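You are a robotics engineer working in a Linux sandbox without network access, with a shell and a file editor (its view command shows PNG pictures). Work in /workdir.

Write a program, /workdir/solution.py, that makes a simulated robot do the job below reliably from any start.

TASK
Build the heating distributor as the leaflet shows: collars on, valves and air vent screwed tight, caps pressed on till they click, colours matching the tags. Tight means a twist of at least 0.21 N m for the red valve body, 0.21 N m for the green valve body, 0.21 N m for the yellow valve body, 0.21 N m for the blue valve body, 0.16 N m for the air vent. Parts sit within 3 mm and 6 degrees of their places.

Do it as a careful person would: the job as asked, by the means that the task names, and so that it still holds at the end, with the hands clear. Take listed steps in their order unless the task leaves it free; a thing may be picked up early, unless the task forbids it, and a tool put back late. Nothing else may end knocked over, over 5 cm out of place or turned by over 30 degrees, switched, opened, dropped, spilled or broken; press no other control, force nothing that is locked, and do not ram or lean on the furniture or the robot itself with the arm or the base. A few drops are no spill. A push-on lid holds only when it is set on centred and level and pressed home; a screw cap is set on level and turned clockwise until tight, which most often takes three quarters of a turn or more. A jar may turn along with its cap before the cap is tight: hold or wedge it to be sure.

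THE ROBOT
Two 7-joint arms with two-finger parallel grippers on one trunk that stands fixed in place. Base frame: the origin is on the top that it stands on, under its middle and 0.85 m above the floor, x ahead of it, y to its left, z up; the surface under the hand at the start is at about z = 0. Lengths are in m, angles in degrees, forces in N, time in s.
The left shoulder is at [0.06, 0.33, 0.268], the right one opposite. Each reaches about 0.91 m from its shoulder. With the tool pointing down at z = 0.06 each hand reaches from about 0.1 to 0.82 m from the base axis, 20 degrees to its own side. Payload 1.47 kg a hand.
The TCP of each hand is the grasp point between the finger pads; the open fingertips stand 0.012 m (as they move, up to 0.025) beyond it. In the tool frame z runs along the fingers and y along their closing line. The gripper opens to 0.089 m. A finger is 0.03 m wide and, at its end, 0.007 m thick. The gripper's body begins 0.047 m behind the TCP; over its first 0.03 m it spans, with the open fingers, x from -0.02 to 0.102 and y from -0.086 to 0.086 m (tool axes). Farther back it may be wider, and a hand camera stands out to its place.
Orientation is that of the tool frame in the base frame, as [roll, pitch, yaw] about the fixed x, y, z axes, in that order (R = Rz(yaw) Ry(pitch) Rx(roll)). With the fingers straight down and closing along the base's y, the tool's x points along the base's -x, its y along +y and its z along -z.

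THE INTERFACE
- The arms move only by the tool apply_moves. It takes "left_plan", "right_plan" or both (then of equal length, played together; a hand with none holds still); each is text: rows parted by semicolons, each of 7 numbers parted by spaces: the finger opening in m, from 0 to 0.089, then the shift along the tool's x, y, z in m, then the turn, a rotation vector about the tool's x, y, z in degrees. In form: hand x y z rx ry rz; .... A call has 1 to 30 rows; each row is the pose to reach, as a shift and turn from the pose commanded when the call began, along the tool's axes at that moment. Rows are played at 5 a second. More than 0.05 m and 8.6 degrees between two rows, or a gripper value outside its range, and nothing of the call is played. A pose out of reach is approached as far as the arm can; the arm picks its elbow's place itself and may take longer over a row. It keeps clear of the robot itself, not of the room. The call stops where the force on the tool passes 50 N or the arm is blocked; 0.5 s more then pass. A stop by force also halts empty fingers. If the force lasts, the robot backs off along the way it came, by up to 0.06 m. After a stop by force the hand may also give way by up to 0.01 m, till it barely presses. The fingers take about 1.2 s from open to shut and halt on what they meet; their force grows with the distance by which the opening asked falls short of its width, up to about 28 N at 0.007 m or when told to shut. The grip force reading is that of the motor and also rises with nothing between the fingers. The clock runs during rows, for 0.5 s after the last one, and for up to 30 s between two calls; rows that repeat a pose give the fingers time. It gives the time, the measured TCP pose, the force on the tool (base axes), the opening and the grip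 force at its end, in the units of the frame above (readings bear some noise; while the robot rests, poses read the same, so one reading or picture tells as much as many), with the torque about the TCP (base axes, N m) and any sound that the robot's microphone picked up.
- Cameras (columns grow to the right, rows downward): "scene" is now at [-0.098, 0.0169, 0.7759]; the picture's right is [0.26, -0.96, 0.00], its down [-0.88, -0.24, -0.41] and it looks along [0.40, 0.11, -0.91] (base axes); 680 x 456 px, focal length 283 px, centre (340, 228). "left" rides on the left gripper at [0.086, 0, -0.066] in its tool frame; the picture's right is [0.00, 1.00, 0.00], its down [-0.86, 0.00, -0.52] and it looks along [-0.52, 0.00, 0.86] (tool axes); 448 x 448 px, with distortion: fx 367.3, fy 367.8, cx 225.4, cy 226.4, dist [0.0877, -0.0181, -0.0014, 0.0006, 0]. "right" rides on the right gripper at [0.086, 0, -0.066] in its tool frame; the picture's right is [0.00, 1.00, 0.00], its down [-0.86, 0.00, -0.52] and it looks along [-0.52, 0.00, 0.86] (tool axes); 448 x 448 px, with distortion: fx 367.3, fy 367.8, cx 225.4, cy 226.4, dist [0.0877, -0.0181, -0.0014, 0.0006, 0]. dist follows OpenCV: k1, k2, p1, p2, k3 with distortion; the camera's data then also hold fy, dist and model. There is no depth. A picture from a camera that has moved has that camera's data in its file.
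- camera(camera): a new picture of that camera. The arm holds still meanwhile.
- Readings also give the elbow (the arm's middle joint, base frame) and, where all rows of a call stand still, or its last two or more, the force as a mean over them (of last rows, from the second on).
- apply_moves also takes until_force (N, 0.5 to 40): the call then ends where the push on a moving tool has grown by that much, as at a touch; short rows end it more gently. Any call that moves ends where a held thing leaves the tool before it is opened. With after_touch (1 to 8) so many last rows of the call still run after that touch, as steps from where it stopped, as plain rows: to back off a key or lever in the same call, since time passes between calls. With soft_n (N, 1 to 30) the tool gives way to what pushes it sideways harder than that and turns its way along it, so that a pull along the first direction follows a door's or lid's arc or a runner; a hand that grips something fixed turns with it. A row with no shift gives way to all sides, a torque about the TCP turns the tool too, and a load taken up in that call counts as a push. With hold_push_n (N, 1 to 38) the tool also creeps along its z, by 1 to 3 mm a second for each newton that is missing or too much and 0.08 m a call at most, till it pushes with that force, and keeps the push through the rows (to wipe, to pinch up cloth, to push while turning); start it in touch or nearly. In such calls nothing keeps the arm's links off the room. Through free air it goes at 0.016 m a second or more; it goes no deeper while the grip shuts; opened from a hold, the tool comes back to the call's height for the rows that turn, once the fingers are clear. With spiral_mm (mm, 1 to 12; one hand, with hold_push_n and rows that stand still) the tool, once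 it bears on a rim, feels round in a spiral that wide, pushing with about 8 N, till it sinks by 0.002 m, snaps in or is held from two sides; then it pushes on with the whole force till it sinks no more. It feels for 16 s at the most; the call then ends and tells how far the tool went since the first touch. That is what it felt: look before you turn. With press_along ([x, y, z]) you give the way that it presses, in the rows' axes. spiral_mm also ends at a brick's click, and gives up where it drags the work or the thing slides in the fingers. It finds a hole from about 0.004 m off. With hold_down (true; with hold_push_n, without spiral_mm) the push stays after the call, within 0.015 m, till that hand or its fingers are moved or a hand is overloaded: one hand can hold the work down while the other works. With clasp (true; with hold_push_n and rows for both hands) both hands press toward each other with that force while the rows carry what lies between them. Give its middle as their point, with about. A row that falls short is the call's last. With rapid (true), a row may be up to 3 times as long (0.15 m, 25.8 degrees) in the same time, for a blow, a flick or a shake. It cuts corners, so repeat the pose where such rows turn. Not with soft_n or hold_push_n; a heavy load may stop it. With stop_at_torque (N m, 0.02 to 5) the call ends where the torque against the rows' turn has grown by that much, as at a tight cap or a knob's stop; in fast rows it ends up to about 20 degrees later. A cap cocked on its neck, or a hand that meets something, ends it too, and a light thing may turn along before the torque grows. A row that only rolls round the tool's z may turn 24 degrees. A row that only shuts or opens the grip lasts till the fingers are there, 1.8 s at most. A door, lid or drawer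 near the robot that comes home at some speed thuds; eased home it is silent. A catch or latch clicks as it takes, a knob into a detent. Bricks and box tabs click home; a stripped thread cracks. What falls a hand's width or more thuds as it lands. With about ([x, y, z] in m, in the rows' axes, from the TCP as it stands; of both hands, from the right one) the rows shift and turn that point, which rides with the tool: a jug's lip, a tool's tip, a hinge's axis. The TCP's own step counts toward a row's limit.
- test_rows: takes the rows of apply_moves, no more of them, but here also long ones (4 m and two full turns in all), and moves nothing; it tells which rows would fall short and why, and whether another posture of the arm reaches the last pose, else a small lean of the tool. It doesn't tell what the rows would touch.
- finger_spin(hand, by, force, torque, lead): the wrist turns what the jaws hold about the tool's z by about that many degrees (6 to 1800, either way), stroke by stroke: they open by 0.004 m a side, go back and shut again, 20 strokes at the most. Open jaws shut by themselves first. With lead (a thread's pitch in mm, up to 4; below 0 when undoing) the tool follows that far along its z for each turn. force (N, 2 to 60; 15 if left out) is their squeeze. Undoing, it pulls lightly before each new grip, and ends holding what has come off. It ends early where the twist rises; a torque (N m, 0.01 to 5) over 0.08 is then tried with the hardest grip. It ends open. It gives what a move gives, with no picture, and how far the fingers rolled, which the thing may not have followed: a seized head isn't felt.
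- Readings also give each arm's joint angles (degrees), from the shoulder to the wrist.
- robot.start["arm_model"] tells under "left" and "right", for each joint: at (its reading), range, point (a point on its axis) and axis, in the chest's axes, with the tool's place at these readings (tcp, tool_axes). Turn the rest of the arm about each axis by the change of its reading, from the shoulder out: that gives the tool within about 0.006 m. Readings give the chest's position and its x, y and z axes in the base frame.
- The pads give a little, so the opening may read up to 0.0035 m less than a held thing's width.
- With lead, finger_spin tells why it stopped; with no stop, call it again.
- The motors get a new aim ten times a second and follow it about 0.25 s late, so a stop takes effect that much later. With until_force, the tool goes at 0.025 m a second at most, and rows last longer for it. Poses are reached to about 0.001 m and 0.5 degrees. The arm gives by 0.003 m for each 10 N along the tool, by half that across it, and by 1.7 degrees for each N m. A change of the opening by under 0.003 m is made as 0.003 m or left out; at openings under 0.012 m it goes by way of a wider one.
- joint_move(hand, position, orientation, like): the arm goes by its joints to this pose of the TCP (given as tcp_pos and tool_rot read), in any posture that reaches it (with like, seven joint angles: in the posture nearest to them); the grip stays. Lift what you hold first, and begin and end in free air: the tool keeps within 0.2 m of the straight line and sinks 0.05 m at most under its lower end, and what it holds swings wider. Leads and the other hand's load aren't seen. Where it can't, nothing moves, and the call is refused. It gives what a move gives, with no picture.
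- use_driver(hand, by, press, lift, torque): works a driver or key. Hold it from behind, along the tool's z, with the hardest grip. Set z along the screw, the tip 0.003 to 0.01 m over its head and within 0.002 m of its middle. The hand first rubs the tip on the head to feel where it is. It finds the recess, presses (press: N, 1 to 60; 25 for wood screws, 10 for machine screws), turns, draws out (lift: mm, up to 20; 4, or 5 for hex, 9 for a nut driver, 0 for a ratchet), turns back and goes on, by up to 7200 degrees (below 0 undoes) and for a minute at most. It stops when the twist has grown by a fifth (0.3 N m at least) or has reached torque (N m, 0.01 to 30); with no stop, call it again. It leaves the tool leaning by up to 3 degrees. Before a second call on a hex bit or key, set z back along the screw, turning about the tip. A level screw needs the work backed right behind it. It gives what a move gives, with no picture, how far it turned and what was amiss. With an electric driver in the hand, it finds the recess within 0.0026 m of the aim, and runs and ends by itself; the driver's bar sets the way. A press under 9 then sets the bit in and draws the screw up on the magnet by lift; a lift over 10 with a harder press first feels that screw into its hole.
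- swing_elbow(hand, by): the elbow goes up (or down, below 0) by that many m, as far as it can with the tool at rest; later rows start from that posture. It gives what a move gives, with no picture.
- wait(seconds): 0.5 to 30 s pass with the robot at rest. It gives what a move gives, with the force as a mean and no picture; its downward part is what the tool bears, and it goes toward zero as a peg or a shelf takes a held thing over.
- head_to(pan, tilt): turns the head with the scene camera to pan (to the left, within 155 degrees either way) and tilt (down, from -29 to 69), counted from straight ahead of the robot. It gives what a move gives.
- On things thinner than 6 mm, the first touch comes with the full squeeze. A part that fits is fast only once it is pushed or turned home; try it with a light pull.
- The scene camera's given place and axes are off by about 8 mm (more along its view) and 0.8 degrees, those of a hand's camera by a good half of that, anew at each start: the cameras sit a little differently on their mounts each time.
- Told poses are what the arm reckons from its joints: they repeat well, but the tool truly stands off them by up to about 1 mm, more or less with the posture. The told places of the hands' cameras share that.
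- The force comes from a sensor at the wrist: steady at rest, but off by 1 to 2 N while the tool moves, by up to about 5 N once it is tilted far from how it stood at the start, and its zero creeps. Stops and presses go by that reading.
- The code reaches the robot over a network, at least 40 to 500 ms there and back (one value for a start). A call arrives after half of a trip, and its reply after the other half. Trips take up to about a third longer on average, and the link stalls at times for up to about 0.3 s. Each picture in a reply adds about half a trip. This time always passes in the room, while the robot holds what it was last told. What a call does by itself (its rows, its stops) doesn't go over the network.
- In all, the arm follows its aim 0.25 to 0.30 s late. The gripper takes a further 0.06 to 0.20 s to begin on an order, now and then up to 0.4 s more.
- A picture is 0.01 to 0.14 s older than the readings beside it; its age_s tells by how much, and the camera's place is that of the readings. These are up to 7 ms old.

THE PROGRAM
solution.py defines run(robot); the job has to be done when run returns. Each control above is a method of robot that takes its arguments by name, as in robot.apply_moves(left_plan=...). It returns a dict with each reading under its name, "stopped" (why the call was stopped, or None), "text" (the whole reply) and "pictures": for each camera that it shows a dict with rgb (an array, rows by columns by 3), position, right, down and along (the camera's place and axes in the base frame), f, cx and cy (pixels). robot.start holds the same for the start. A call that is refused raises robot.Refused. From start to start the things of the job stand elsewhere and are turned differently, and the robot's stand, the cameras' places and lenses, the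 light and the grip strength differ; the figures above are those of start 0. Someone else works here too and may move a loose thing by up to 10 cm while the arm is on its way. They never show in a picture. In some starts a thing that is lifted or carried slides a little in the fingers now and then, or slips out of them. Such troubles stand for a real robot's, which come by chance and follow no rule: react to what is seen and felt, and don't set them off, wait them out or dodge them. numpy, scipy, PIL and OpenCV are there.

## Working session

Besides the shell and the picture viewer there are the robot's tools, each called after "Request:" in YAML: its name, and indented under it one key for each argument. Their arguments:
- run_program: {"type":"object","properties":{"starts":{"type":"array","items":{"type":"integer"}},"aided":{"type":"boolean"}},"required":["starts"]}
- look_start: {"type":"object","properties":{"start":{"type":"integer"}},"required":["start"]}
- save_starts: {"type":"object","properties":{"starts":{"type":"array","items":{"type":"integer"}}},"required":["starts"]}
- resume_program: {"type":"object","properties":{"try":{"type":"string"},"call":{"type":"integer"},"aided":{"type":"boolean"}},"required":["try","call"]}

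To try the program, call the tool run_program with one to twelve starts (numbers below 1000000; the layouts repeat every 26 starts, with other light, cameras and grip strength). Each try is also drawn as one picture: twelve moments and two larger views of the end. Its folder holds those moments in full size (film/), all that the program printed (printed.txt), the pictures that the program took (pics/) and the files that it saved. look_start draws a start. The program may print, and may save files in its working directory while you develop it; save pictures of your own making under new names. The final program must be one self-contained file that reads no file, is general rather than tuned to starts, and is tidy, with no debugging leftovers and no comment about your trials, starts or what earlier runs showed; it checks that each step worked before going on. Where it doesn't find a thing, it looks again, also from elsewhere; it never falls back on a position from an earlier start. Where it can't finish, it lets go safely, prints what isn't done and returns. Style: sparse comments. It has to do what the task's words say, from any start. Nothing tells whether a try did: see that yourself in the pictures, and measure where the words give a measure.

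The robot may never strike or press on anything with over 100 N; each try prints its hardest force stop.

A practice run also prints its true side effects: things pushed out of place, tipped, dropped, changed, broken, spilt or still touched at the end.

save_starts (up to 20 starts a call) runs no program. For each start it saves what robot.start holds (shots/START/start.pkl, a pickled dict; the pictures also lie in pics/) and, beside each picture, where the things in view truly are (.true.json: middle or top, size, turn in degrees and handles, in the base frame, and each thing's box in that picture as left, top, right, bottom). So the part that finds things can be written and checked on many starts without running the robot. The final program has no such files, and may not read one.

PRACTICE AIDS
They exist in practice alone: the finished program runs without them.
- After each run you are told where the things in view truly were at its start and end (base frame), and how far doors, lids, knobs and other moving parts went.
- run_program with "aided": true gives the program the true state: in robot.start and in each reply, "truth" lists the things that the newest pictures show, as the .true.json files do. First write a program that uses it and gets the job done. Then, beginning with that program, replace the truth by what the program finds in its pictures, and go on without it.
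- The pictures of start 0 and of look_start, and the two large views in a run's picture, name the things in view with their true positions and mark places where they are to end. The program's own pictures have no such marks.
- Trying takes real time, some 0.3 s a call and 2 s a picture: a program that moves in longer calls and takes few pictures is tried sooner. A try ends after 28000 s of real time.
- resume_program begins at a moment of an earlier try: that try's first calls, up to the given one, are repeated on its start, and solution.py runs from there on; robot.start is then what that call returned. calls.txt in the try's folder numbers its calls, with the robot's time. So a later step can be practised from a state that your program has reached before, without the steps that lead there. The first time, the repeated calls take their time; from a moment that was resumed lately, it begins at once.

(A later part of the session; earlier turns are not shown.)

```bash
cd /workdir; cat src/h_job.py | head -420
```

```text
# ---------------------------------------------------------------- the job

Pick = namedtuple("Pick", "arm part grasps ways user")


class Job:
    def __init__(self, robot):
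        self.link, self.bench = Link(robot), Bench()
        self.arms = left, right = Arm(self.link, "left"), Arm(self.link, "right")
        left.other, right.other = right, left
        self.busy, self.searches = set(self.arms), 0

    def nearest(self, point):
        return sorted(self.arms, key=lambda arm: flat_distance(arm.chain.shoulder, point))

    def park(self, arm):
        side = np.sign(arm.chain.shoulder[1])
        arm.go([Pose((x, side * y, 0.36), tool_axes(side * heading))
                for x, y in ((0.2, 0.58), (0.3, 0.6)) for heading in range(0, 360, 40)], self.bench.aloft)
        self.busy.discard(arm)

    def use(self, arm):
        if arm.other in self.busy:
            self.park(arm.other)
        self.busy.add(arm)

    def peer(self, arm, target, distance, dip, headings):
        """A picture of the target from one of these headings; None if the arm can't get there."""
        self.use(arm)
        aloft = self.bench.aloft
        ways = arm.ways([[look_pose(target, distance, heading, dip)] for heading in headings], aloft, aloft)
        if not ways:
            return None
        arm.travel(ways, aloft)
        return arm.look()

    # ------------------------------------------------------------ looking round

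    def sweep(self, x, ys):
        views = [self.peer(self.nearest((x, y))[0], vec(x, y, 0), 0.44, 88, range(-90, 91, 15)) for y in ys]
        return [view for view in views if view]

    def survey(self):
        bench, views = self.bench, []
        for x, ys in ((0.27, (-0.5, -0.28, -0.06, 0.14, 0.36, 0.58, 0.78)), (0.24, np.arange(0.7, -0.65, -0.21)),
                      (0.31, np.arange(-0.6, 0.9, 0.16))):
            views += self.sweep(x, ys)
            bench.bar, quality = find_bar(bench.shape, views)
            trays = [pose for quality, pose in find_trays(views)[:2] if quality > 0.58]
            print("survey", round(quality, 2), bench.bar.p.round(3), bearing(bench.bar.R[:, 0]).round(), [t.p.round(3) for t in trays], file=LOG)  #dbg
            if quality > 0.45 and len(trays) == 2:
                break
        else:
            raise Trouble("the bar and the two trays were not found")
        bench.trays = trays
        for arm in self.nearest(self.nearest(bench.bar.p)[0].chain.shoulder * -1):
            if flat_distance(arm.chain.shoulder, bench.bar.p) < 0.66:
                views += self.calibrate(arm)
        bench.tags, lead = read_tags(bench.bar, views)
        for distance in (0.24, 0.3, 0.35):
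            if lead < 0.3:
                facing = bearing(bench.bar.R[:, 1])
                view = self.peer(self.nearest(bench.bar.p)[0], bench.bar.p, distance, 62, facing + np.arange(-45, 46, 15))
                views += [view] if view and bench.follow_bar(view) else []
                bench.tags, lead = read_tags(bench.bar, views)
        print("tags", bench.tags, round(lead, 2), file=LOG)  #dbg
        if lead < 0.15:
            raise Trouble("the tags could not be read")
        return views

    def calibrate(self, arm):
        """Finds how the hand's camera sits, from pictures of the bar taken from several sides."""
        bench, side = self.bench, np.sign(arm.chain.shoulder[1])
        for attempt in range(3):
            outward, views = bearing(bench.bar.p - arm.chain.shoulder) + 20 * attempt, []
            for heading, distance, dip in ((-75, 0.27, 75), (-15, 0.23, 58), (45, 0.23, 60), (105, 0.27, 80), (160, 0.27, 70), (15, 0.32, 85)):
                if len(views) < 4:
                    view = self.peer(arm, bench.bar.p + TUBE_Z * Z, distance, dip, outward + side * heading + vec(-15, 0, 15))
                    views += [view] if view else []
            if len(views) < 3:
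                return []
            bar, shape = bench.bar, bench.shape
            x = fit(shape, views, lambda x: [(v.told @ nudge(x[3:])).inverse @ bar @ on_table(*x[:3]) for v in views],
                    (0.006, 0.006, 2, 0.004, 0.004, 0.008, 0.4, 0.4, 0.4), (12, 9, 6, 4, 3, 2, 1.5, 1, 1))
            arm.mount.fix, bench.bar = nudge(x[3:]), bar @ on_table(*x[:3])
            print("calib", arm.side, (x * vec(1e3, 1e3, 1, 1e3, 1e3, 1e3, 1, 1, 1)).round(1), [round(agreement(shape, v, bench.bar), 2) for v in views], file=LOG)  #dbg
            if min(agreement(shape, view, bench.bar) for view in views) > 0.45:
                arm.mount.measured = True
                return views
            arm.mount.fix = Pose()
            self.seek_bar(arm)
        raise Trouble(f"the {arm.side} camera could not be calibrated")

    def seek_bar(self, arm):
        bench, views = self.bench, []
        for shift in (0, 0.12, -0.12, 0.25, -0.25):
            view = self.peer(arm, vec(0.26, bench.bar.p[1] + shift, 0), 0.42, 88, range(0, 360, 30))
            if view:
                views.append(view)
                pose, quality = find_bar(bench.shape, views)
                if quality > 0.45:
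                    bench.bar = pose
                    return
        raise Trouble("the bar was not found")

    def search(self, kinds, near):
        """Looks for missing parts, first near a place, from another height and side each time."""
        bench, self.searches = self.bench, self.searches + 1
        distance, dip, x = ((0.4, 88, 0.27), (0.3, 75, 0.3), (0.3, 80, 0.18), (0.36, 65, 0.25))[(self.searches - 1) % 4]
        places = [vec(x, y, 0) for y in np.arange(-0.6, 0.95, 0.45 * distance) if y > bench.leaflet.pose.p[1] + 0.2]
        for place in [near * vec(1, 1, 0)] + sorted(places, key=lambda place: flat_distance(place, near)):
            for arm in self.nearest(place):
                view = self.peer(arm, place, distance, dip, 70 * self.searches + np.arange(-75, 76, 25))
                if view:
                    self.review(view)
                    break
            if any(part.kind in kinds for part in bench.parts):
                return

    def review(self, view):
        bench = self.bench
        if view.mount.measured:
            bench.follow_trays([view])
            if view.shows(view.project(bench.bar(np.outer(np.linspace(-0.15, 0.15, 10), X) + TUBE_Z * Z))).mean() > 0.45:
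                bench.follow_bar(view)
        return bench.note(view)

    # ------------------------------------------------------------ taking and putting down

    def reaches(self, arm, seat):
        """Whether the arm can work at the seat."""
        top = (self.bench.bar @ seat.pose).p * vec(1, 1, 0)
        paths = [[Pose(top + z * Z, tool_axes(heading)) for z in (CARRY_Z, 0.11)] for heading in range(0, 360, 45)]
        return arm.mount.measured and bool(arm.ways(paths, ROOM, ROOM))

    def plan(self, parts, users, least):
        """The easiest of the parts to take, and how."""
        bench = self.bench
        ranked = [(clear_grasps(list(grasps(part)), bench.solids(part), least), part) for part in parts]
        for options, part in sorted((r for r in ranked if r[0]), key=lambda r: r[0][0].toll + 40 * r[1].failures - 60 * min(r[1].merit, 0.3)):
            for arm in sorted(self.nearest(part.middle), key=lambda arm: arm not in users):
                self.use(arm)
                for batch in (options[:40], options[40:240]):
                    tolls = vec(*(grasp.toll for grasp in batch)) + 25 * min(part.failures, 3) * arm.random.random(len(batch))
                    paths = [[Pose((*part.middle[:2], HOVER_Z), tool_axes(heading_of(g.pose))), backed(g.pose, HOVER_Z), g.pose] for g in batch]
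                    ways = arm.ways(paths, bench.solids(part), bench.aloft, tolls)
                    if ways:
                        return Pick(arm, part, batch, ways, arm if arm in users else arm.other)
        return None

    def take(self, plan, least):
        """Looks at the part from above, grips it and lifts it; returns the grasp used."""
        bench, arm, part = self.bench, plan.arm, plan.part
        part.failures += 1
        grasp = plan.grasps[arm.travel(plan.ways, bench.aloft).index]
        seen = [p for p in self.review(arm.look()) if p.kind is part.kind and p.overlaps(part) and p.merit > 0]
        print("   hover", part.kind.name, [(round(p.merit, 2), (1000 * (p.middle - part.middle)).round(1).tolist()) for p in seen], file=LOG)  #dbg
        if not seen:
            raise Trouble(f"the {part.kind.name} is not where it was")
        part = seen[0]
        bench.forget(part)
        bench.parts.append(part)

        def change(other):
            return np.linalg.norm(rotvec(other.pose.R.T @ grasp.pose.R))

        options = clear_grasps([g for g in grasps(part) if change(g) < 35], bench.solids(part), least - 0.001)
        options = [g for g in options if g.toll < grasp.toll + 60]
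        if not options:
            raise Trouble(f"there is no room for the fingers at the {part.kind.name}")
        grasp = min(options, key=lambda g: g.toll + 0.5 * change(g))
        print("   grasp", part.middle.round(4), part.pose.axis.round(2), "toll", round(grasp.toll), "room", round(grasp.room * 1e3, 1), "open", round(grasp.opening, 4), "tilt", round(angle_between(grasp.pose.axis, -Z)), grasp.flips, file=LOG)  #dbg
        arm.settle(backed(grasp.pose, HOVER_Z - 0.01), grasp.opening)
        if arm.feel(grasp.pose.p, 0.024, 5) and np.linalg.norm(arm.pose.p - grasp.pose.p) > 0.0025:
            raise Trouble(f"the fingers met something at the {part.kind.name}")
        arm.grip(0)
        if not max(grasp.width - 0.007, 0.002) < arm.width < grasp.width + 0.0035:
            raise Trouble(f"the {part.kind.name} was not gripped")
        arm.held, arm.gripped = Part(part.kind, centred(arm.pose.inverse @ part.pose, part.kind)), arm.width
        arm.held.failures = part.failures - 1
        bench.forget(part)
        self.withdraw(arm)
        return grasp

    def withdraw(self, arm):
        """Lifts the hand clear of everything on the table."""
        pose = arm.pose
        if pose.p[2] < 0.07 and pose.axis[2] < -0.8 and arm.slide(backed(pose, 0.09)):
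            raise Trouble(f"the {arm.side} hand was stopped as it drew back")
        arm.rise(CARRY_Z if arm.held else max(HOVER_Z, CARRY_Z if pose.axis[2] > -0.8 else 0))

    def put_down(self, arm, flip, user):
        """Sets the held part on a free spot, tipped up by a quarter turn if flip."""
        bench, held = self.bench, arm.held
        kind, solids = held.kind, bench.solids()
        ways, axis = [], (arm.pose @ held.pose).axis
        for tip in (90, 0) if flip else (0,):
            tool = Pose(R=turn(arm.pose.R[:, 1], tip) @ arm.pose.R)
            axis = (tool @ held.pose).axis
            lying = abs(axis[2]) < 0.7
            level = unit(axis * vec(1, 1, 0)) if lying else np.sign(axis[2]) * Z
            tool = Pose(R=turn(unit(np.cross(axis, level)), angle_between(axis, level)) @ tool.R)
            tool = tool + ((kind.width if lying else kind.height) / 2 * Z - tool(held.middle))
            options = [(Pose(spot, turn(Z, yaw)) @ tool, gap) for spot, gap in bench.free_spots() for yaw in range(0, 360, 20)]
            options = [options[i] for i in arm.random.permutation(len(options))[:900]]
            opening = min(arm.width + 0.014, OPEN)
            room = hand_room([pose for pose, _ in options], opening, solids)
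            if lying:
                placed = [Part(kind, pose @ held.pose) for pose, _ in options]
                then = [pinch(p.middle, p.middle[2] - kind.width / 2 + 0.002, kind.girth, bearing(-p.pose.axis), -29) for p in placed]
                room = np.minimum(room, np.maximum(hand_room(then, 0.046, solids), 0.0031))
            good = np.flatnonzero(room > 0.003)[:250]
            ends = [options[i][0] for i in good]
            tolls = vec(*(4000 * max(0.012 - room[i], 0) + 2000 * max(0.02 - options[i][1], 0)
                          + 400 * max(flat_distance(options[i][0].p, user.chain.shoulder) - 0.45, 0) for i in good))
            ways = arm.ways([[end + (CARRY_Z + 0.01 - end.p[2]) * Z, end + 0.08 * Z, end] for end in ends], solids, bench.aloft, tolls)
            if ways:
                break
        way = arm.travel(ways, bench.aloft)
        end = ends[way.index]
        print("   put", tip, "at", end(held.middle).round(3), "tool z", end.axis.round(2), "cost", round(way.cost), file=LOG)  #dbg
        self.check_hold(arm)
        arm.settle(way.pose)
        arm.feel(end.p + 0.02 * Z, 0, 6) or arm.settle(end + 0.02 * Z) or arm.feel(end.p - 0.005 * Z, 0.025, 4)
        self.check_hold(arm)
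        placed = Part(kind, arm.pose @ held.pose, 0.3)
        placed.failures = held.failures
        arm.grip(opening)
        arm.held = None
        bench.parts.append(placed)
        self.withdraw(arm)

    def check_hold(self, arm):
        if arm.lost_hold:
            raise Trouble(f"the {arm.held.kind.name} slipped out of the fingers")

    # ------------------------------------------------------------ mounting

    def mount(self, arm, seats):
        """Sets the held part on the first of the seats that it can be brought to."""
        bench, kind = self.bench, arm.held.kind
        seat = min(seats, key=lambda seat: (seat.misses, seat.x))
        for attempt in range(4):
            def over(yaw, z):
                return bench.bar @ Pose((seat.x, 0, z), turn(Z, yaw)) @ arm.held.pose.inverse

            solids, yaws = bench.solids(seat.x), np.arange(0, 360, 15)
            room = hand_room([over(yaw, seat.start) for yaw in yaws], kind.girth + 0.012, solids)
            yaws, room = yaws[room > 0.001], room[room > 0.001]
            tolls = 3000 * np.maximum(0.01 - room, 0) + 40 * attempt * arm.random.random(len(yaws))
            arm.travel(arm.ways([[over(yaw, CLEAR_Z + 0.012), over(yaw, seat.start)] for yaw in yaws], solids, bench.aloft, tolls), bench.aloft)
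            self.check_hold(arm)
            view = arm.look()
            if not measure_held(arm, view):
                raise Trouble(f"the {kind.name} has shifted in the fingers")
            view.block(moved_balls(arm.pose, arm.load))
            if not bench.follow_bar(view):
                self.seek_bar(arm)
            elif self.set_on(arm, seat):
                return seat
            else:
                seat.misses += 1
                self.withdraw(arm)
        raise Trouble(f"the {kind.name} did not go onto its place")

    def set_on(self, arm, seat):
        """Lowers the held part onto the seat; tells whether it came to rest at the right height."""
        held, stud = arm.held, self.bench.bar((seat.x, 0, 0))
        axis = (arm.pose @ held.pose).axis
        tool = Pose(R=turn(unit(np.cross(axis, Z)), angle_between(axis, Z)) @ arm.pose.R)
        tool = tool + (stud - tool(held.pose.p))
        arm.settle(tool + max(seat.entry + 0.012, CLEAR_Z) * Z)
        if arm.feel(tool.p + (seat.entry + 0.008) * Z, 0, 5):
            return False
        for shift in ((0, 0), (2, 0), (-2, 0), (0, 2), (0, -2), (4, 0), (-4, 0)):
            aim = tool + tool_axes(heading_of(tool)) @ vec(*shift, 0) * 0.001
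            arm.settle(aim + (seat.entry + 0.007) * Z)
            touched = arm.feel(aim.p + (seat.start - 0.006) * Z, 0.04, 5)
            foot = arm.pose(held.pose.p)[2]
            print("   set_on", held.kind.name, "x", seat.x, shift, "touched", touched, "foot", round(foot, 4), "aim", stud.round(4), file=LOG)  #dbg
            self.check_hold(arm)
            if not touched or foot < seat.start - 0.004 or foot > seat.entry + 0.004:
                break
            if foot < seat.start + min(0.55 * (seat.entry - seat.start), 0.005):
                seat.state, seat.z, arm.held = SET_ON, np.clip(foot, seat.home, seat.start + 0.001), None
                return True
            arm.rise(aim.p[2] + seat.entry + 0.007)
        return False

    def upright_at(self, arm, seat, tips, opening):
        """The tool straight over the seat at its present heading, with the fingertips at this height."""
        return Pose(self.bench.bar((seat.x, 0, tips + fingertip(opening))), tool_axes(heading_of(arm.pose)))

    def regrip(self, arm, seat, height, opening, back):
        """Lets go, rolls back, and takes hold again this far up the part; returns the idle torque."""
        arm.grip(opening)
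        if arm.roll(max(arm.arc(self.bench.solids(seat.x), opening)[0], -back)):
            raise Trouble("the hand was stopped as it rolled back")
        arm.settle(self.upright_at(arm, seat, seat.z + height, seat.kind.girth), within=0.001)
        idle = arm.twist
        arm.grip(0)
        if not -0.003 < arm.width - seat.kind.girth < 0.007:
            raise Trouble(f"the {seat.kind.name} is not on its stud")
        return idle

    def screw(self, arm, seat):
        """Turns the part in, stroke by stroke, and tightens it."""
        kind, solids = seat.kind, self.bench.solids(seat.x)
        loose, turned, stops = kind.girth + 0.009, 0, 0
        while turned < 2500 and stops < 6:
            arm.slide(arm.pose + -0.0015 * Z)
            before, ahead = heading_of(arm.pose), arm.arc(solids, loose)[1]
            stopped = arm.roll(ahead, stop_at_torque=0.1)
            stroke = (before - heading_of(arm.pose) + 10) % 360 - 10
            turned, seat.z = turned + max(stroke, 30), max(seat.z - kind.pitch * stroke / 360, seat.home)
            print("   stroke", round(stroke), "of", ahead, "stopped", stopped, "T", arm.read("ft_torque"), "F", arm.read("contact_force"), "z", arm.pose.p[2].round(4), "total", round(turned), file=LOG)  #dbg
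            if stopped or arm.twist > 0.1:
                stops += 1
                if self.tighten(arm, seat):
                    arm.grip(loose + 0.005)
                    seat.z = seat.home
                    return
            self.regrip(arm, seat, kind.hold + 0.001, loose, 330)
        raise Trouble(f"the {kind.name} does not get tight")

    def tighten(self, arm, seat):
        """Small turns until the wrist reads well over the twist asked for; a valve is held by its flats.

        A torque stop leaves the hand springing back, so plain steps come last."""
        kind, goal = seat.kind, 1.6 * seat.kind.tight
        height, opening, steps = (0.006, 0.04, 32) if kind.sort == "valve" else (kind.hold, kind.girth + 0.009, 9)
        ahead = arm.arc(self.bench.solids(seat.x), opening)[1]
        idle = self.regrip(arm, seat, height, opening, max(110 - ahead, 0))
        if not arm.roll(30, 1, stop_at_torque=0.1) and arm.twist - idle < 0.08:
            return False
        twists = [arm.twist - idle]
        while twists[-1] < goal and len(twists) <= steps:
            arm.roll(np.clip((goal + 0.04 - twists[-1]) / 0.1, 1, 2))
            twists.append(arm.twist - idle)
        print("      twists", np.round(twists, 2).tolist(), "w", arm.width, file=LOG)  #dbg
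        return max(twists[-3:]) > 1.3 * kind.tight

    def press(self, arm, seat):
        """Presses the cap home with the shut fingertips."""
        top = seat.home + seat.kind.height
        for attempt in range(3):
            if attempt == 0:
                arm.rise(top + 0.018 + fingertip(0))
            above = self.upright_at(arm, seat, top + 0.014, 0)
            arm.settle(above)
            arm.grip(0)
            self.link.heard = ""
            arm.play([(0, 0, 0, z, 0, 0, 0) for z in np.r_[0.004, np.arange(0.008, 0.034, 0.0015)]], until_force=38)
            print("   press", repr(self.link.heard), "tips", round(arm.pose.p[2] - 0.025, 4), "F", arm.read("contact_force"), file=LOG)  #dbg
            if "snap" in self.link.heard or "click" in self.link.heard:
                seat.z = seat.home
                return
        raise Trouble(f"the {seat.kind.name} did not click")

    def fasten(self, arm, seat):
        if seat.kind.pitch:
            self.screw(arm, seat)
        else:
            arm.grip(seat.kind.girth + 0.012)
            if seat.kind.sort == "cap":
                self.press(arm, seat)
        self.withdraw(arm)
        self.verify(arm, seat)

    def verify(self, arm, seat):
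        """Looks whether the part is home, and from other sides before believing that it is not."""
        bench, states = self.bench, []
        for swing in (0, 60, -120):
            view = arm.look() if not swing else self.peer(
                arm, bench.bar(seat.pose.p + 0.015 * Z), 0.2, 50, heading_of(arm.pose) + swing + np.arange(-45, 46, 15))
            if view and bench.follow_bar(view):
                states.append(bench.inspect(view, seat))
                if states[-1] == DONE:
                    break
        seat.state = max(states, default=SET_ON)
        if seat.state != DONE:
            seat.z = seat.start
            raise Trouble(f"the {seat.kind.name} is not home")

    def revisit(self, seat):
        """Goes back to a part that is set on but not yet fastened."""
        bench, kind = self.bench, seat.kind
        for arm in self.nearest(bench.bar(seat.pose.p)):
            if self.reaches(arm, seat):
                break
        self.use(arm)
        solids, opening, tips = bench.solids(seat.x), kind.girth + 0.012, seat.z + kind.hold + 0.001
        lows = [Pose(bench.bar((seat.x, 0, tips + fingertip(opening))), tool_axes(heading)) for heading in range(0, 360, 15)]
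        tolls = 3000 * np.maximum(0.01 - hand_room(lows, opening, solids), 0) + 20 * arm.random.random(len(lows))
        arm.travel(arm.ways([[backed(low, CARRY_Z), low] for low in lows], solids, bench.aloft, tolls), bench.aloft)
        view = arm.look()
        if not bench.follow_bar(view):
            return self.seek_bar(arm)
        if kind is COLLAR or bench.inspect(view, seat) == EMPTY:
            return self.verify(arm, seat)
        low = self.upright_at(arm, seat, tips, opening)
        arm.settle(backed(low, CARRY_Z - 0.005), opening)
        if kind.pitch:
            if arm.feel(low.p, 0.03, 5):
                raise Trouble(f"the fingers met something at the {kind.name}")
            self.regrip(arm, seat, kind.hold + 0.001, opening, 330)
        self.fasten(arm, seat)

    # ------------------------------------------------------------ the steps

    def advance(self, seats):
        """One move towards filling these seats."""
        bench = self.bench
        for seat in seats:
            if seat.state == SET_ON:
                return self.revisit(seat)
        empty = [seat for seat in seats if seat.state == EMPTY]
        kinds = {seat.kind for seat in empty}
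        parts = [part for part in bench.parts if part.kind in kinds]
        if not parts:
```

```bash
cd /workdir; sed -n 420,520p src/h_job.py; cat src/g_bench.py
```

```text
        if not parts:
            return self.search(kinds, self.lost)
        users = [arm for arm in self.arms if all(self.reaches(arm, seat) for seat in empty)]
        blockers = [other for other in bench.parts if other not in parts
                    and any(flat_distance(other.middle, part.middle) < 0.07 for part in parts)]
        for choice, least in ((parts, 0.0015), (blockers, 0.0015), (parts, -0.001)):
            plan = self.plan(choice, users, least)
            if plan:
                break
        else:
            for part in parts:
                bench.forget(part)
            raise Trouble(f"the fingers can't get at the {parts[0].kind.name}")
        self.lost = plan.part.middle
        grasp = self.take(plan, least)
        arm, kind = plan.arm, plan.part.kind
        centric = angle_between(grasp.pose.axis, -Z) < 5 and abs(arm.held.middle[0]) < 0.002
        if arm is plan.user and kind in kinds and arm.holds_upright and grasp.width == kind.girth and (centric or not kind.pitch):
            self.fasten(arm, self.mount(arm, [seat for seat in empty if seat.kind is kind]))
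        else:
            self.put_down(arm, grasp.flips, plan.user)

    def recover(self):
        for arm in self.arms:
            if arm.lost_hold:
                self.lost, arm.held = arm.pose.p, None
            if not arm.held and arm.opening == 0 and arm.pose.p[2] < HOVER_Z - 0.02:
                arm.grip(min(arm.width + 0.012, OPEN))
            self.withdraw(arm)
            if arm.held:
                self.put_down(arm, False, arm)

    def build(self):
        bench = self.bench
        views = self.survey()
        steps = leaflet_steps(bench.tags)
        bench.seats, self.lost = [seat for step in steps for seat in step], bench.bar.p
        bench.follow_trays([view for view in views if view.mount.measured])
        for view in views:
            if any(viewing([view], tray.p, 260) for tray in bench.trays):
                bench.note(view)
        print("parts", [(p.kind.name, p.middle.round(3).tolist(), round(p.merit, 2)) for p in bench.parts], file=LOG)  #dbg
        for seats in steps:
            for _ in range(8 + 5 * len(seats)):
                if all(seat.state == DONE for seat in seats):
                    break
                try:
                    print("t", self.link.reading["clock"], "call", CALLS[0], [s.state for s in bench.seats], file=LOG)  #dbg
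                    self.advance(seats)
                except Trouble as trouble:
                    print(f"{trouble}; trying again")
                    print("TROUBLE", trouble, "call", CALLS[0], file=LOG)  #dbg
                    if STOP_AT_TROUBLE(trouble): return  #dbg
                    self.recover()
            else:
                return

    def leave(self):
        self.recover()
        for arm in list(self.busy):
            self.park(arm)


def centred(pose, kind):
    """A part's pose in the tool's frame once the jaws have squared it up."""
    part, axis = Part(kind, pose), pose.axis
    square = unit(axis * (vec(1, 0, 1) if abs(axis[1]) < 0.7 else Y))
    R = turn(unit(np.cross(axis, square)), angle_between(axis, square)) @ pose.R
    return Pose(part.middle * vec(1, abs(part.middle[1]) > 0.008, 1) - R[:, 2] * kind.height / 2, R)


def measure_held(arm, view):
    """Finds how the part sits between the fingers; tells whether that is clear and secure."""
    held, local = arm.held, view.pose.inverse @ arm.pose
    kind, middle, fits = held.kind, held.middle, []
    rolls = (0, 30) if kind.pitch else (0,)
    for (slip, spread), roll in product(((0, (0.0015, 0.0006, 1)), (0, (0.003, 0.003, 5)), (0.005, (0.003, 0.003, 5))), rolls):
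        def place(x):
            return Pose(middle + (x[0], x[1], x[2] + slip), turn(Y, x[3])) @ (held.pose + -middle) @ Pose(R=turn(Z, roll + x[4]))

        x = fit(kind.shape, [view], lambda x: [local @ place(x)], (spread[0], 0.001, *spread[1:], 15 if kind.pitch else 0.1), (7, 5, 3, 2, 1.3, 1))
        fits.append((agreement(kind.shape, view, arm.pose @ place(x)), place(x), x + (0, 0, slip, 0, roll)))
    steady, slipped = (max(some, key=lambda entry: entry[0]) for some in (fits[:len(rolls)], fits[len(rolls):]))
    moved = abs(slipped[2][2]) > 0.002 or abs(slipped[2][3]) > 3
    quality, pose, _ = slipped if moved and slipped[0] > steady[0] + 0.03 else steady
    print("   held", kind.name, [(round(f[0], 2), (f[2] * vec(1e3, 1e3, 1e3, 1, 1)).round(1).tolist()) for f in (steady, slipped)], "SLIP" if pose is slipped[1] else "", file=LOG)  #dbg
    if quality > 0.3:
        held.pose = pose
    return quality > 0.3


def run(robot):
    job = Job(robot)
    for stage in (job.build, job.leave):
        try:
            stage()
        except Trouble as trouble:
            print(trouble)
    undone = [seat.kind.name for seat in job.bench.seats if seat.state != DONE]
    print("Not done: " + ", ".join(undone or ["everything"]) if undone or not job.bench.seats else "The distributor is built.")
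# ---------------------------------------------------------------- what is known of the bench

# Keep-out zones of the workplace: the things along the back, the wall, the camera's pole and the shelves overhead.
ROOM = [box((0.42, -2, 0), (1, 2, 0.1)), box((0.47, -2, 0), (1, 2, 0.27)), box((0.6, -2, 0), (1, 2, 1)),
        cylinder(0.06, 0, 0.85, Pose((-0.02, 0, 0))), box((0, 0.3, 0.69), (1, 2, 1)), box((0.38, -2, 0.87), (1, 2, 1))]
LEAFLET_Z, CLEAR_Z, HOVER_Z, CARRY_Z = 0.275, 0.138, 0.175, 0.195
EMPTY, SET_ON, DONE = range(3)


class Seat:
    """A place on the bar, with the heights of the part's foot: entering, set on and home."""

    def __init__(self, kind, x, entry, start, home):
        self.kind, self.x, self.entry, self.start, self.home = kind, x, entry, start, home
        self.state, self.z, self.misses = EMPTY, start, 0

    @property
    def pose(self):
        return Pose((self.x, 0, self.z))


def leaflet_steps(tags):
    return [[Seat(COLLAR, x, STUD_Z, BOSS_Z, BOSS_Z) for x in STUD_X],
            [Seat(VALVES[tag], x, STUD_Z, 0.082, 0.076) for x, tag in zip(STUD_X, tags)],
            [Seat(VENT, VENT_X, VENT_STUD_Z, 0.072, 0.0653)],
            [Seat(CAPS[tag], x, 0.123, 0.113, 0.1105) for x, tag in zip(STUD_X, tags)]]


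def read_tags(bar, views):
    """The tags' colours from the inlet on, and the lead of that reading over the next best."""
    patch = np.array([(x, y, 0) for x in np.linspace(-0.016, 0.016, 9) for y in np.linspace(-0.009, 0.009, 7)])
    votes, weights = np.zeros((4, 4)), np.full(4, 0.1)
    for view, (i, x) in product(views, enumerate(STUD_X)):
        tag = bar @ tag_pose(x)
        facing, uv = unit(view.pose.p - tag.p) @ tag.axis, view.project(tag(patch))
        if facing > 0.3 and view.shows(uv).all():
            votes[i] += [facing * sample(view.paints[colour], uv).mean() for colour in COLOURS]
            weights[i] += facing
    ranked = sorted((sum(votes[i, c] / weights[i] for i, c in enumerate(order)), order) for order in permutations(range(4)))
    return [COLOURS[c] for c in ranked[-1][1]], ranked[-1][0] - ranked[-2][0]


class Bench:
    def __init__(self):
        self.bar, self.tags = None, COLOURS
        self.trays, self.parts, self.seats = [], [], []

    @property
    def shape(self):
        """The bar with what is on it; the flats of what is screwed on may face anywhere."""
        prisms = bar_prisms(self.tags)
        for seat in self.seats:
            if seat.state != EMPTY:
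                prisms += seat.kind.prisms(seat.pose)
        return Shape(prisms)

    @property
    def leaflet(self):
        """The leaflet leans back beyond the tray on the right."""
        edge = min(tray(TRAY.points)[:, 1].min() for tray in self.trays) - 0.008
        return box((0, edge - 0.47, 0), (0.2, edge, 0.36), Pose((0.15, 0, 0), turn(Y, 36)))

    @property
    def aloft(self):
        """What the arms keep clear of on their way."""
        if not self.trays:
            return ROOM + [box((0.14, -2, 0), (1, 2, LEAFLET_Z))]
        return ROOM + [self.leaflet, box((0, -2, 0), (1, 2, CLEAR_Z))]

    def solids(self, *without):
        solids = ROOM + [self.leaflet] + [box(low - (0.001, 0.001, 0), high + (0.001, 0.001, 0), tray)
                                          for tray in self.trays for low, high in tray_rims()]
        solids += [box((-0.156, -0.031, 0), (0.156, 0.049, 0.053), self.bar), box((-0.156, -0.018, 0), (0.156, 0.018, BOSS_Z), self.bar)]
        solids += [box((x - 0.011, -0.065, 0), (x + 0.011, 0.065, 0.003), self.bar) for x in FEET_X]
        solids += [cylinder(0.009, BOSS_Z, STUD_Z, self.bar @ Pose((x, 0, 0))) for x in (*STUD_X, VENT_X) if x not in without]
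        mounted = [Part(s.kind, self.bar @ s.pose) for s in self.seats if s.state != EMPTY and s.x not in without]
        return solids + [solid for part in self.parts + mounted if part not in without for solid in part.solids()]

    def floor(self, point):
        return TRAY_FLOOR if any((np.abs(tray.inverse(point)[:2]) < TRAY_HALF).all() for tray in self.trays) else 0.0

    def wanted(self, kind):
        return sum(seat.kind is kind and seat.state == EMPTY for seat in self.seats)

    def follow_bar(self, view):
        """Brings the bar's place up to date; tells whether it was found about where it stood."""
        shape, fits = self.shape, []
        for shift in (0, -0.058, 0.058):
            pose = fit_flat(shape, [view], self.bar @ Pose((shift, 0, 0)), (9, 6, 4, 2.5, 1.5, 1))
            fits.append((agreement(shape, view, pose) - 0.04 * bool(shift), pose))
        quality, pose = max(fits, key=lambda entry: entry[0])
        print("   bar", np.round([f[0] for f in fits], 2), "moved", (1000 * self.bar.inverse(pose.p)[:2]).round(1), file=LOG)  #dbg
        if quality > 0.45:
            self.bar = pose
        return quality > 0.45

    def inspect(self, view, seat):
        """The seat's state as this view shows it."""
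        kind, fits = seat.kind, []
        shape = kind.shape if kind is not COLLAR else Shape(kind.shape.prisms, kind.shape.solid + [rod("brass", 0.018, 0, 0.022)])
        for roll in (0, 30) if kind.pitch else (0,):
            def place(x):
                return self.bar @ Pose((seat.x + x[0], x[1], seat.z + x[2]), turn(Z, roll + x[3]))

            x = fit(shape, [view], lambda x: [view.pose.inverse @ place(x)], (0.0005, 0.0005, 0.003, 15 if kind.pitch else 0.1), (6, 4, 2.5, 1.5, 1))
            fits.append((agreement(shape, view, place(x)), seat.z + x[2] - seat.home))
        quality, height = max(fits)
        paint, width, z0, z1 = max(kind.pieces, key=lambda piece: piece[3] - piece[2])[:4]
        facing = bearing(self.bar.inverse(view.pose.p) - seat.pose.p)
        wall = [(seat.pose @ Pose(R=turn(Z, facing + a)))((width / 2, 0, z0 + k * (z1 - z0))) for a in range(-50, 51, 20) for k in (0.3, 0.5, 0.7)]
        painted = sample(view.paints[paint], view.project(self.bar(wall))).mean()
        print("   inspect", kind.name, "edge", round(quality, 2), "paint", round(painted, 2), "dz", round(height * 1e3, 1), file=LOG)  #dbg
        return EMPTY if quality < 0.45 or painted < 0.4 else SET_ON if height > 0.003 else DONE

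    def follow_trays(self, views):
        """Only views that between them show a tray's whole rim are used, as shadows mislead otherwise."""
        for i, tray in enumerate(self.trays):
            shown = [view.shows(view.project(tray(TRAY.points))) for view in views]
            if np.any(shown, 0).mean() > 0.85:
                near = [view for view, rim in zip(views, shown) if rim.mean() > 0.3]
                pose = fit_flat(TRAY, near, tray, (4, 2.5, 1.5, 1), (0.004, 0.004, 1))
                found = [(np.mean([agreement(TRAY, view, pose) for view in near]), pose)]
                for quality, pose in found if found[0][0] > 0.5 else find_trays(near):
                    if quality > 0.5 and flat_distance(pose.p, tray.p) < 0.12:
                        self.trays[i] = pose
                        break

    def note(self, view, kinds=None):
        """Brings the loose parts up to date, and returns those that this view shows."""
        kinds = kinds or list(dict.fromkeys(seat.kind for seat in self.seats if seat.state == EMPTY))
        covered = [self.bar(prism.corners) for prism in self.shape.solid]
        seen = [part for part in find_parts(view, kinds, self.floor, covered, self.parts)
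                if clearance(part.balls(0)[None], [self.leaflet])[0] > 0]
        for part in seen:
            part.merit += 0.5 * (0.4 - np.linalg.norm(part.middle - view.pose.p)) - 0.15 * (not view.mount.measured)
        for part in self.parts:
            around = part.middle + 0.03 * vec(X, -X, Y, -Y)
            if view.shows(view.project(around)).all() and not any(part.overlaps(s) and s.kind is part.kind for s in seen):
                part.merit -= 0.3
        for part in seen:
            rivals = [old for old in self.parts if old.overlaps(part)]
            part.failures = max([old.failures for old in rivals if old.kind is part.kind], default=0)
            if all(old.merit < part.merit + 0.2 for old in rivals):
                self.parts = [old for old in self.parts if old not in rivals] + [part]
        kept = []
        for part in sorted(self.parts, key=lambda part: -part.merit):
            if part.merit > (-0.2 if sum(k.kind is part.kind for k in kept) < self.wanted(part.kind) else 0.2):
                kept.append(part)
        self.parts = kept
        return seen

    def forget(self, part):
        self.parts = [old for old in self.parts if not old.overlaps(part)]

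    def free_spots(self):
        ends = [tray(TRAY.points)[:, 1] for tray in self.trays]
        grid = vec(*((x, y, 0.01, 0.034) for x in np.arange(0.17, 0.37, 0.025) for y in np.arange(np.min(ends), np.max(ends), 0.025)))
        gap = clearance(grid[:, None], self.solids())
        return [(vec(x, y, self.floor(vec(x, y, 0))), g) for (x, y, _, _), g in zip(grid, gap) if g > 0]


# ---------------------------------------------------------------- grasps

Grasp = namedtuple("Grasp", "pose width toll flips opening room", defaults=(None, None))


def pinch(point, lowest, width, heading, tilt):
    """The tool's pose with its pads on the point and their lowest corner at this height."""
    R = tool_axes(heading, tilt)
    depth = (point[2] - lowest - 0.015 * abs(R[2, 0])) / -R[2, 2]
    return Pose(point + R[:, 2] * (depth - fingertip(width)), R)


def grasps(part):
    """The ways to take a part, each with a toll for what makes it second best."""
    kind, axis, middle = part.kind, part.pose.axis, part.middle
    if abs(axis[2]) > 0.7:
        foot = middle - kind.height / 2 * Z
        point, lowest = foot + (kind.hold + min(0.008, kind.height / 2)) * Z, foot[2] + kind.hold
        leans = [(0, 0, 0), (12, 0, 30), (-12, 0, 30)] + [(0, shift, 2500 * abs(shift)) for shift in (-0.008, -0.004, 0.004, 0.008)]
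        leans += [] if kind is COLLAR else [(24, 0, 40), (-24, 0, 40)]
        for heading, (tilt, shift, toll) in product(range(0, 360, 10), leans):
            flips = axis[2] < 0 and tilt == -24
            toll = toll + 100 * bool(toll and kind.pitch) if axis[2] > 0 else 100 * (not flips)
            yield Grasp(pinch(point, lowest, kind.girth, heading, tilt) @ Pose(shift * X), kind.girth, toll, flips)
        # A collar that is hemmed in is taken by its wall, with a finger's corner in the bore.
        for heading, side in product(range(0, 360, 15), (-1, 1)) if kind is COLLAR else ():
            R = tool_axes(heading, 40)
            yield Grasp(Pose(foot + 0.0035 * Z - R @ (-0.0143, side * 0.0116, fingertip(0)), R), 0.007, 130, False)
        return
    floor = middle[2] - kind.width / 2
    for lowest, shift in product((0.002, 0.0095), (0, -0.006, 0.006, 0.012)):
        point, toll = part.pose((0, 0, 0.47 * kind.height + shift)), 1500 * abs(shift) + 3000 * (lowest - 0.002)
        width = 0.0323 if kind.sort == "valve" else kind.girth
        for tilt in (-35, -29, -23):
            if 830 * shift - tilt > 26.5:
                yield Grasp(pinch(point, floor + lowest, width, bearing(-axis), tilt), width, toll + (35 + tilt), True)
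        for way, tilt in product((axis, -axis), (0, 15, -15) if lowest < 0.005 else (0,)):
            yield Grasp(pinch(point, floor + lowest, width, bearing(way), tilt), width, toll + 110 + abs(tilt), False)
    for lowest, side in product((0.002, 0.0095), (-90, 90)):
        yield Grasp(pinch(middle, floor + lowest, kind.height, bearing(axis) + side, 0), kind.height, 170 + 3000 * lowest, False)


def clear_grasps(options, solids, least):
    """The grasps that leave the hand this much room, each with the best opening to come in with."""
    found = []
    for width in {grasp.width for grasp in options}:
        alike = [grasp for grasp in options if grasp.width == width]
        ends = [grasp.pose for grasp in alike]
        entries = [pose + -back * pose.axis for pose in ends for back in (0, 0.012, 0.03, 0.07)]
        plays = vec(0.002, 0.0035, 0.005, 0.007)
        room = vec(*(hand_room(entries, width + 2 * play, solids).reshape(len(alike), -1).min(1) for play in plays))
        room = np.minimum(room, hand_room(ends, width, solids))
        for grasp, gaps in zip(alike, room.T):
            best = np.argmax(np.minimum(gaps, plays) + 0.01 * plays)
            margin = min(gaps[best], plays[best])
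            if margin > least:
                toll = grasp.toll + 4000 * (0.007 - margin) + 20000 * max(0.003 - margin, 0)
                found.append(grasp._replace(toll=toll, opening=width + 2 * plays[best], room=margin))
    return sorted(found, key=lambda grasp: grasp.toll)
```

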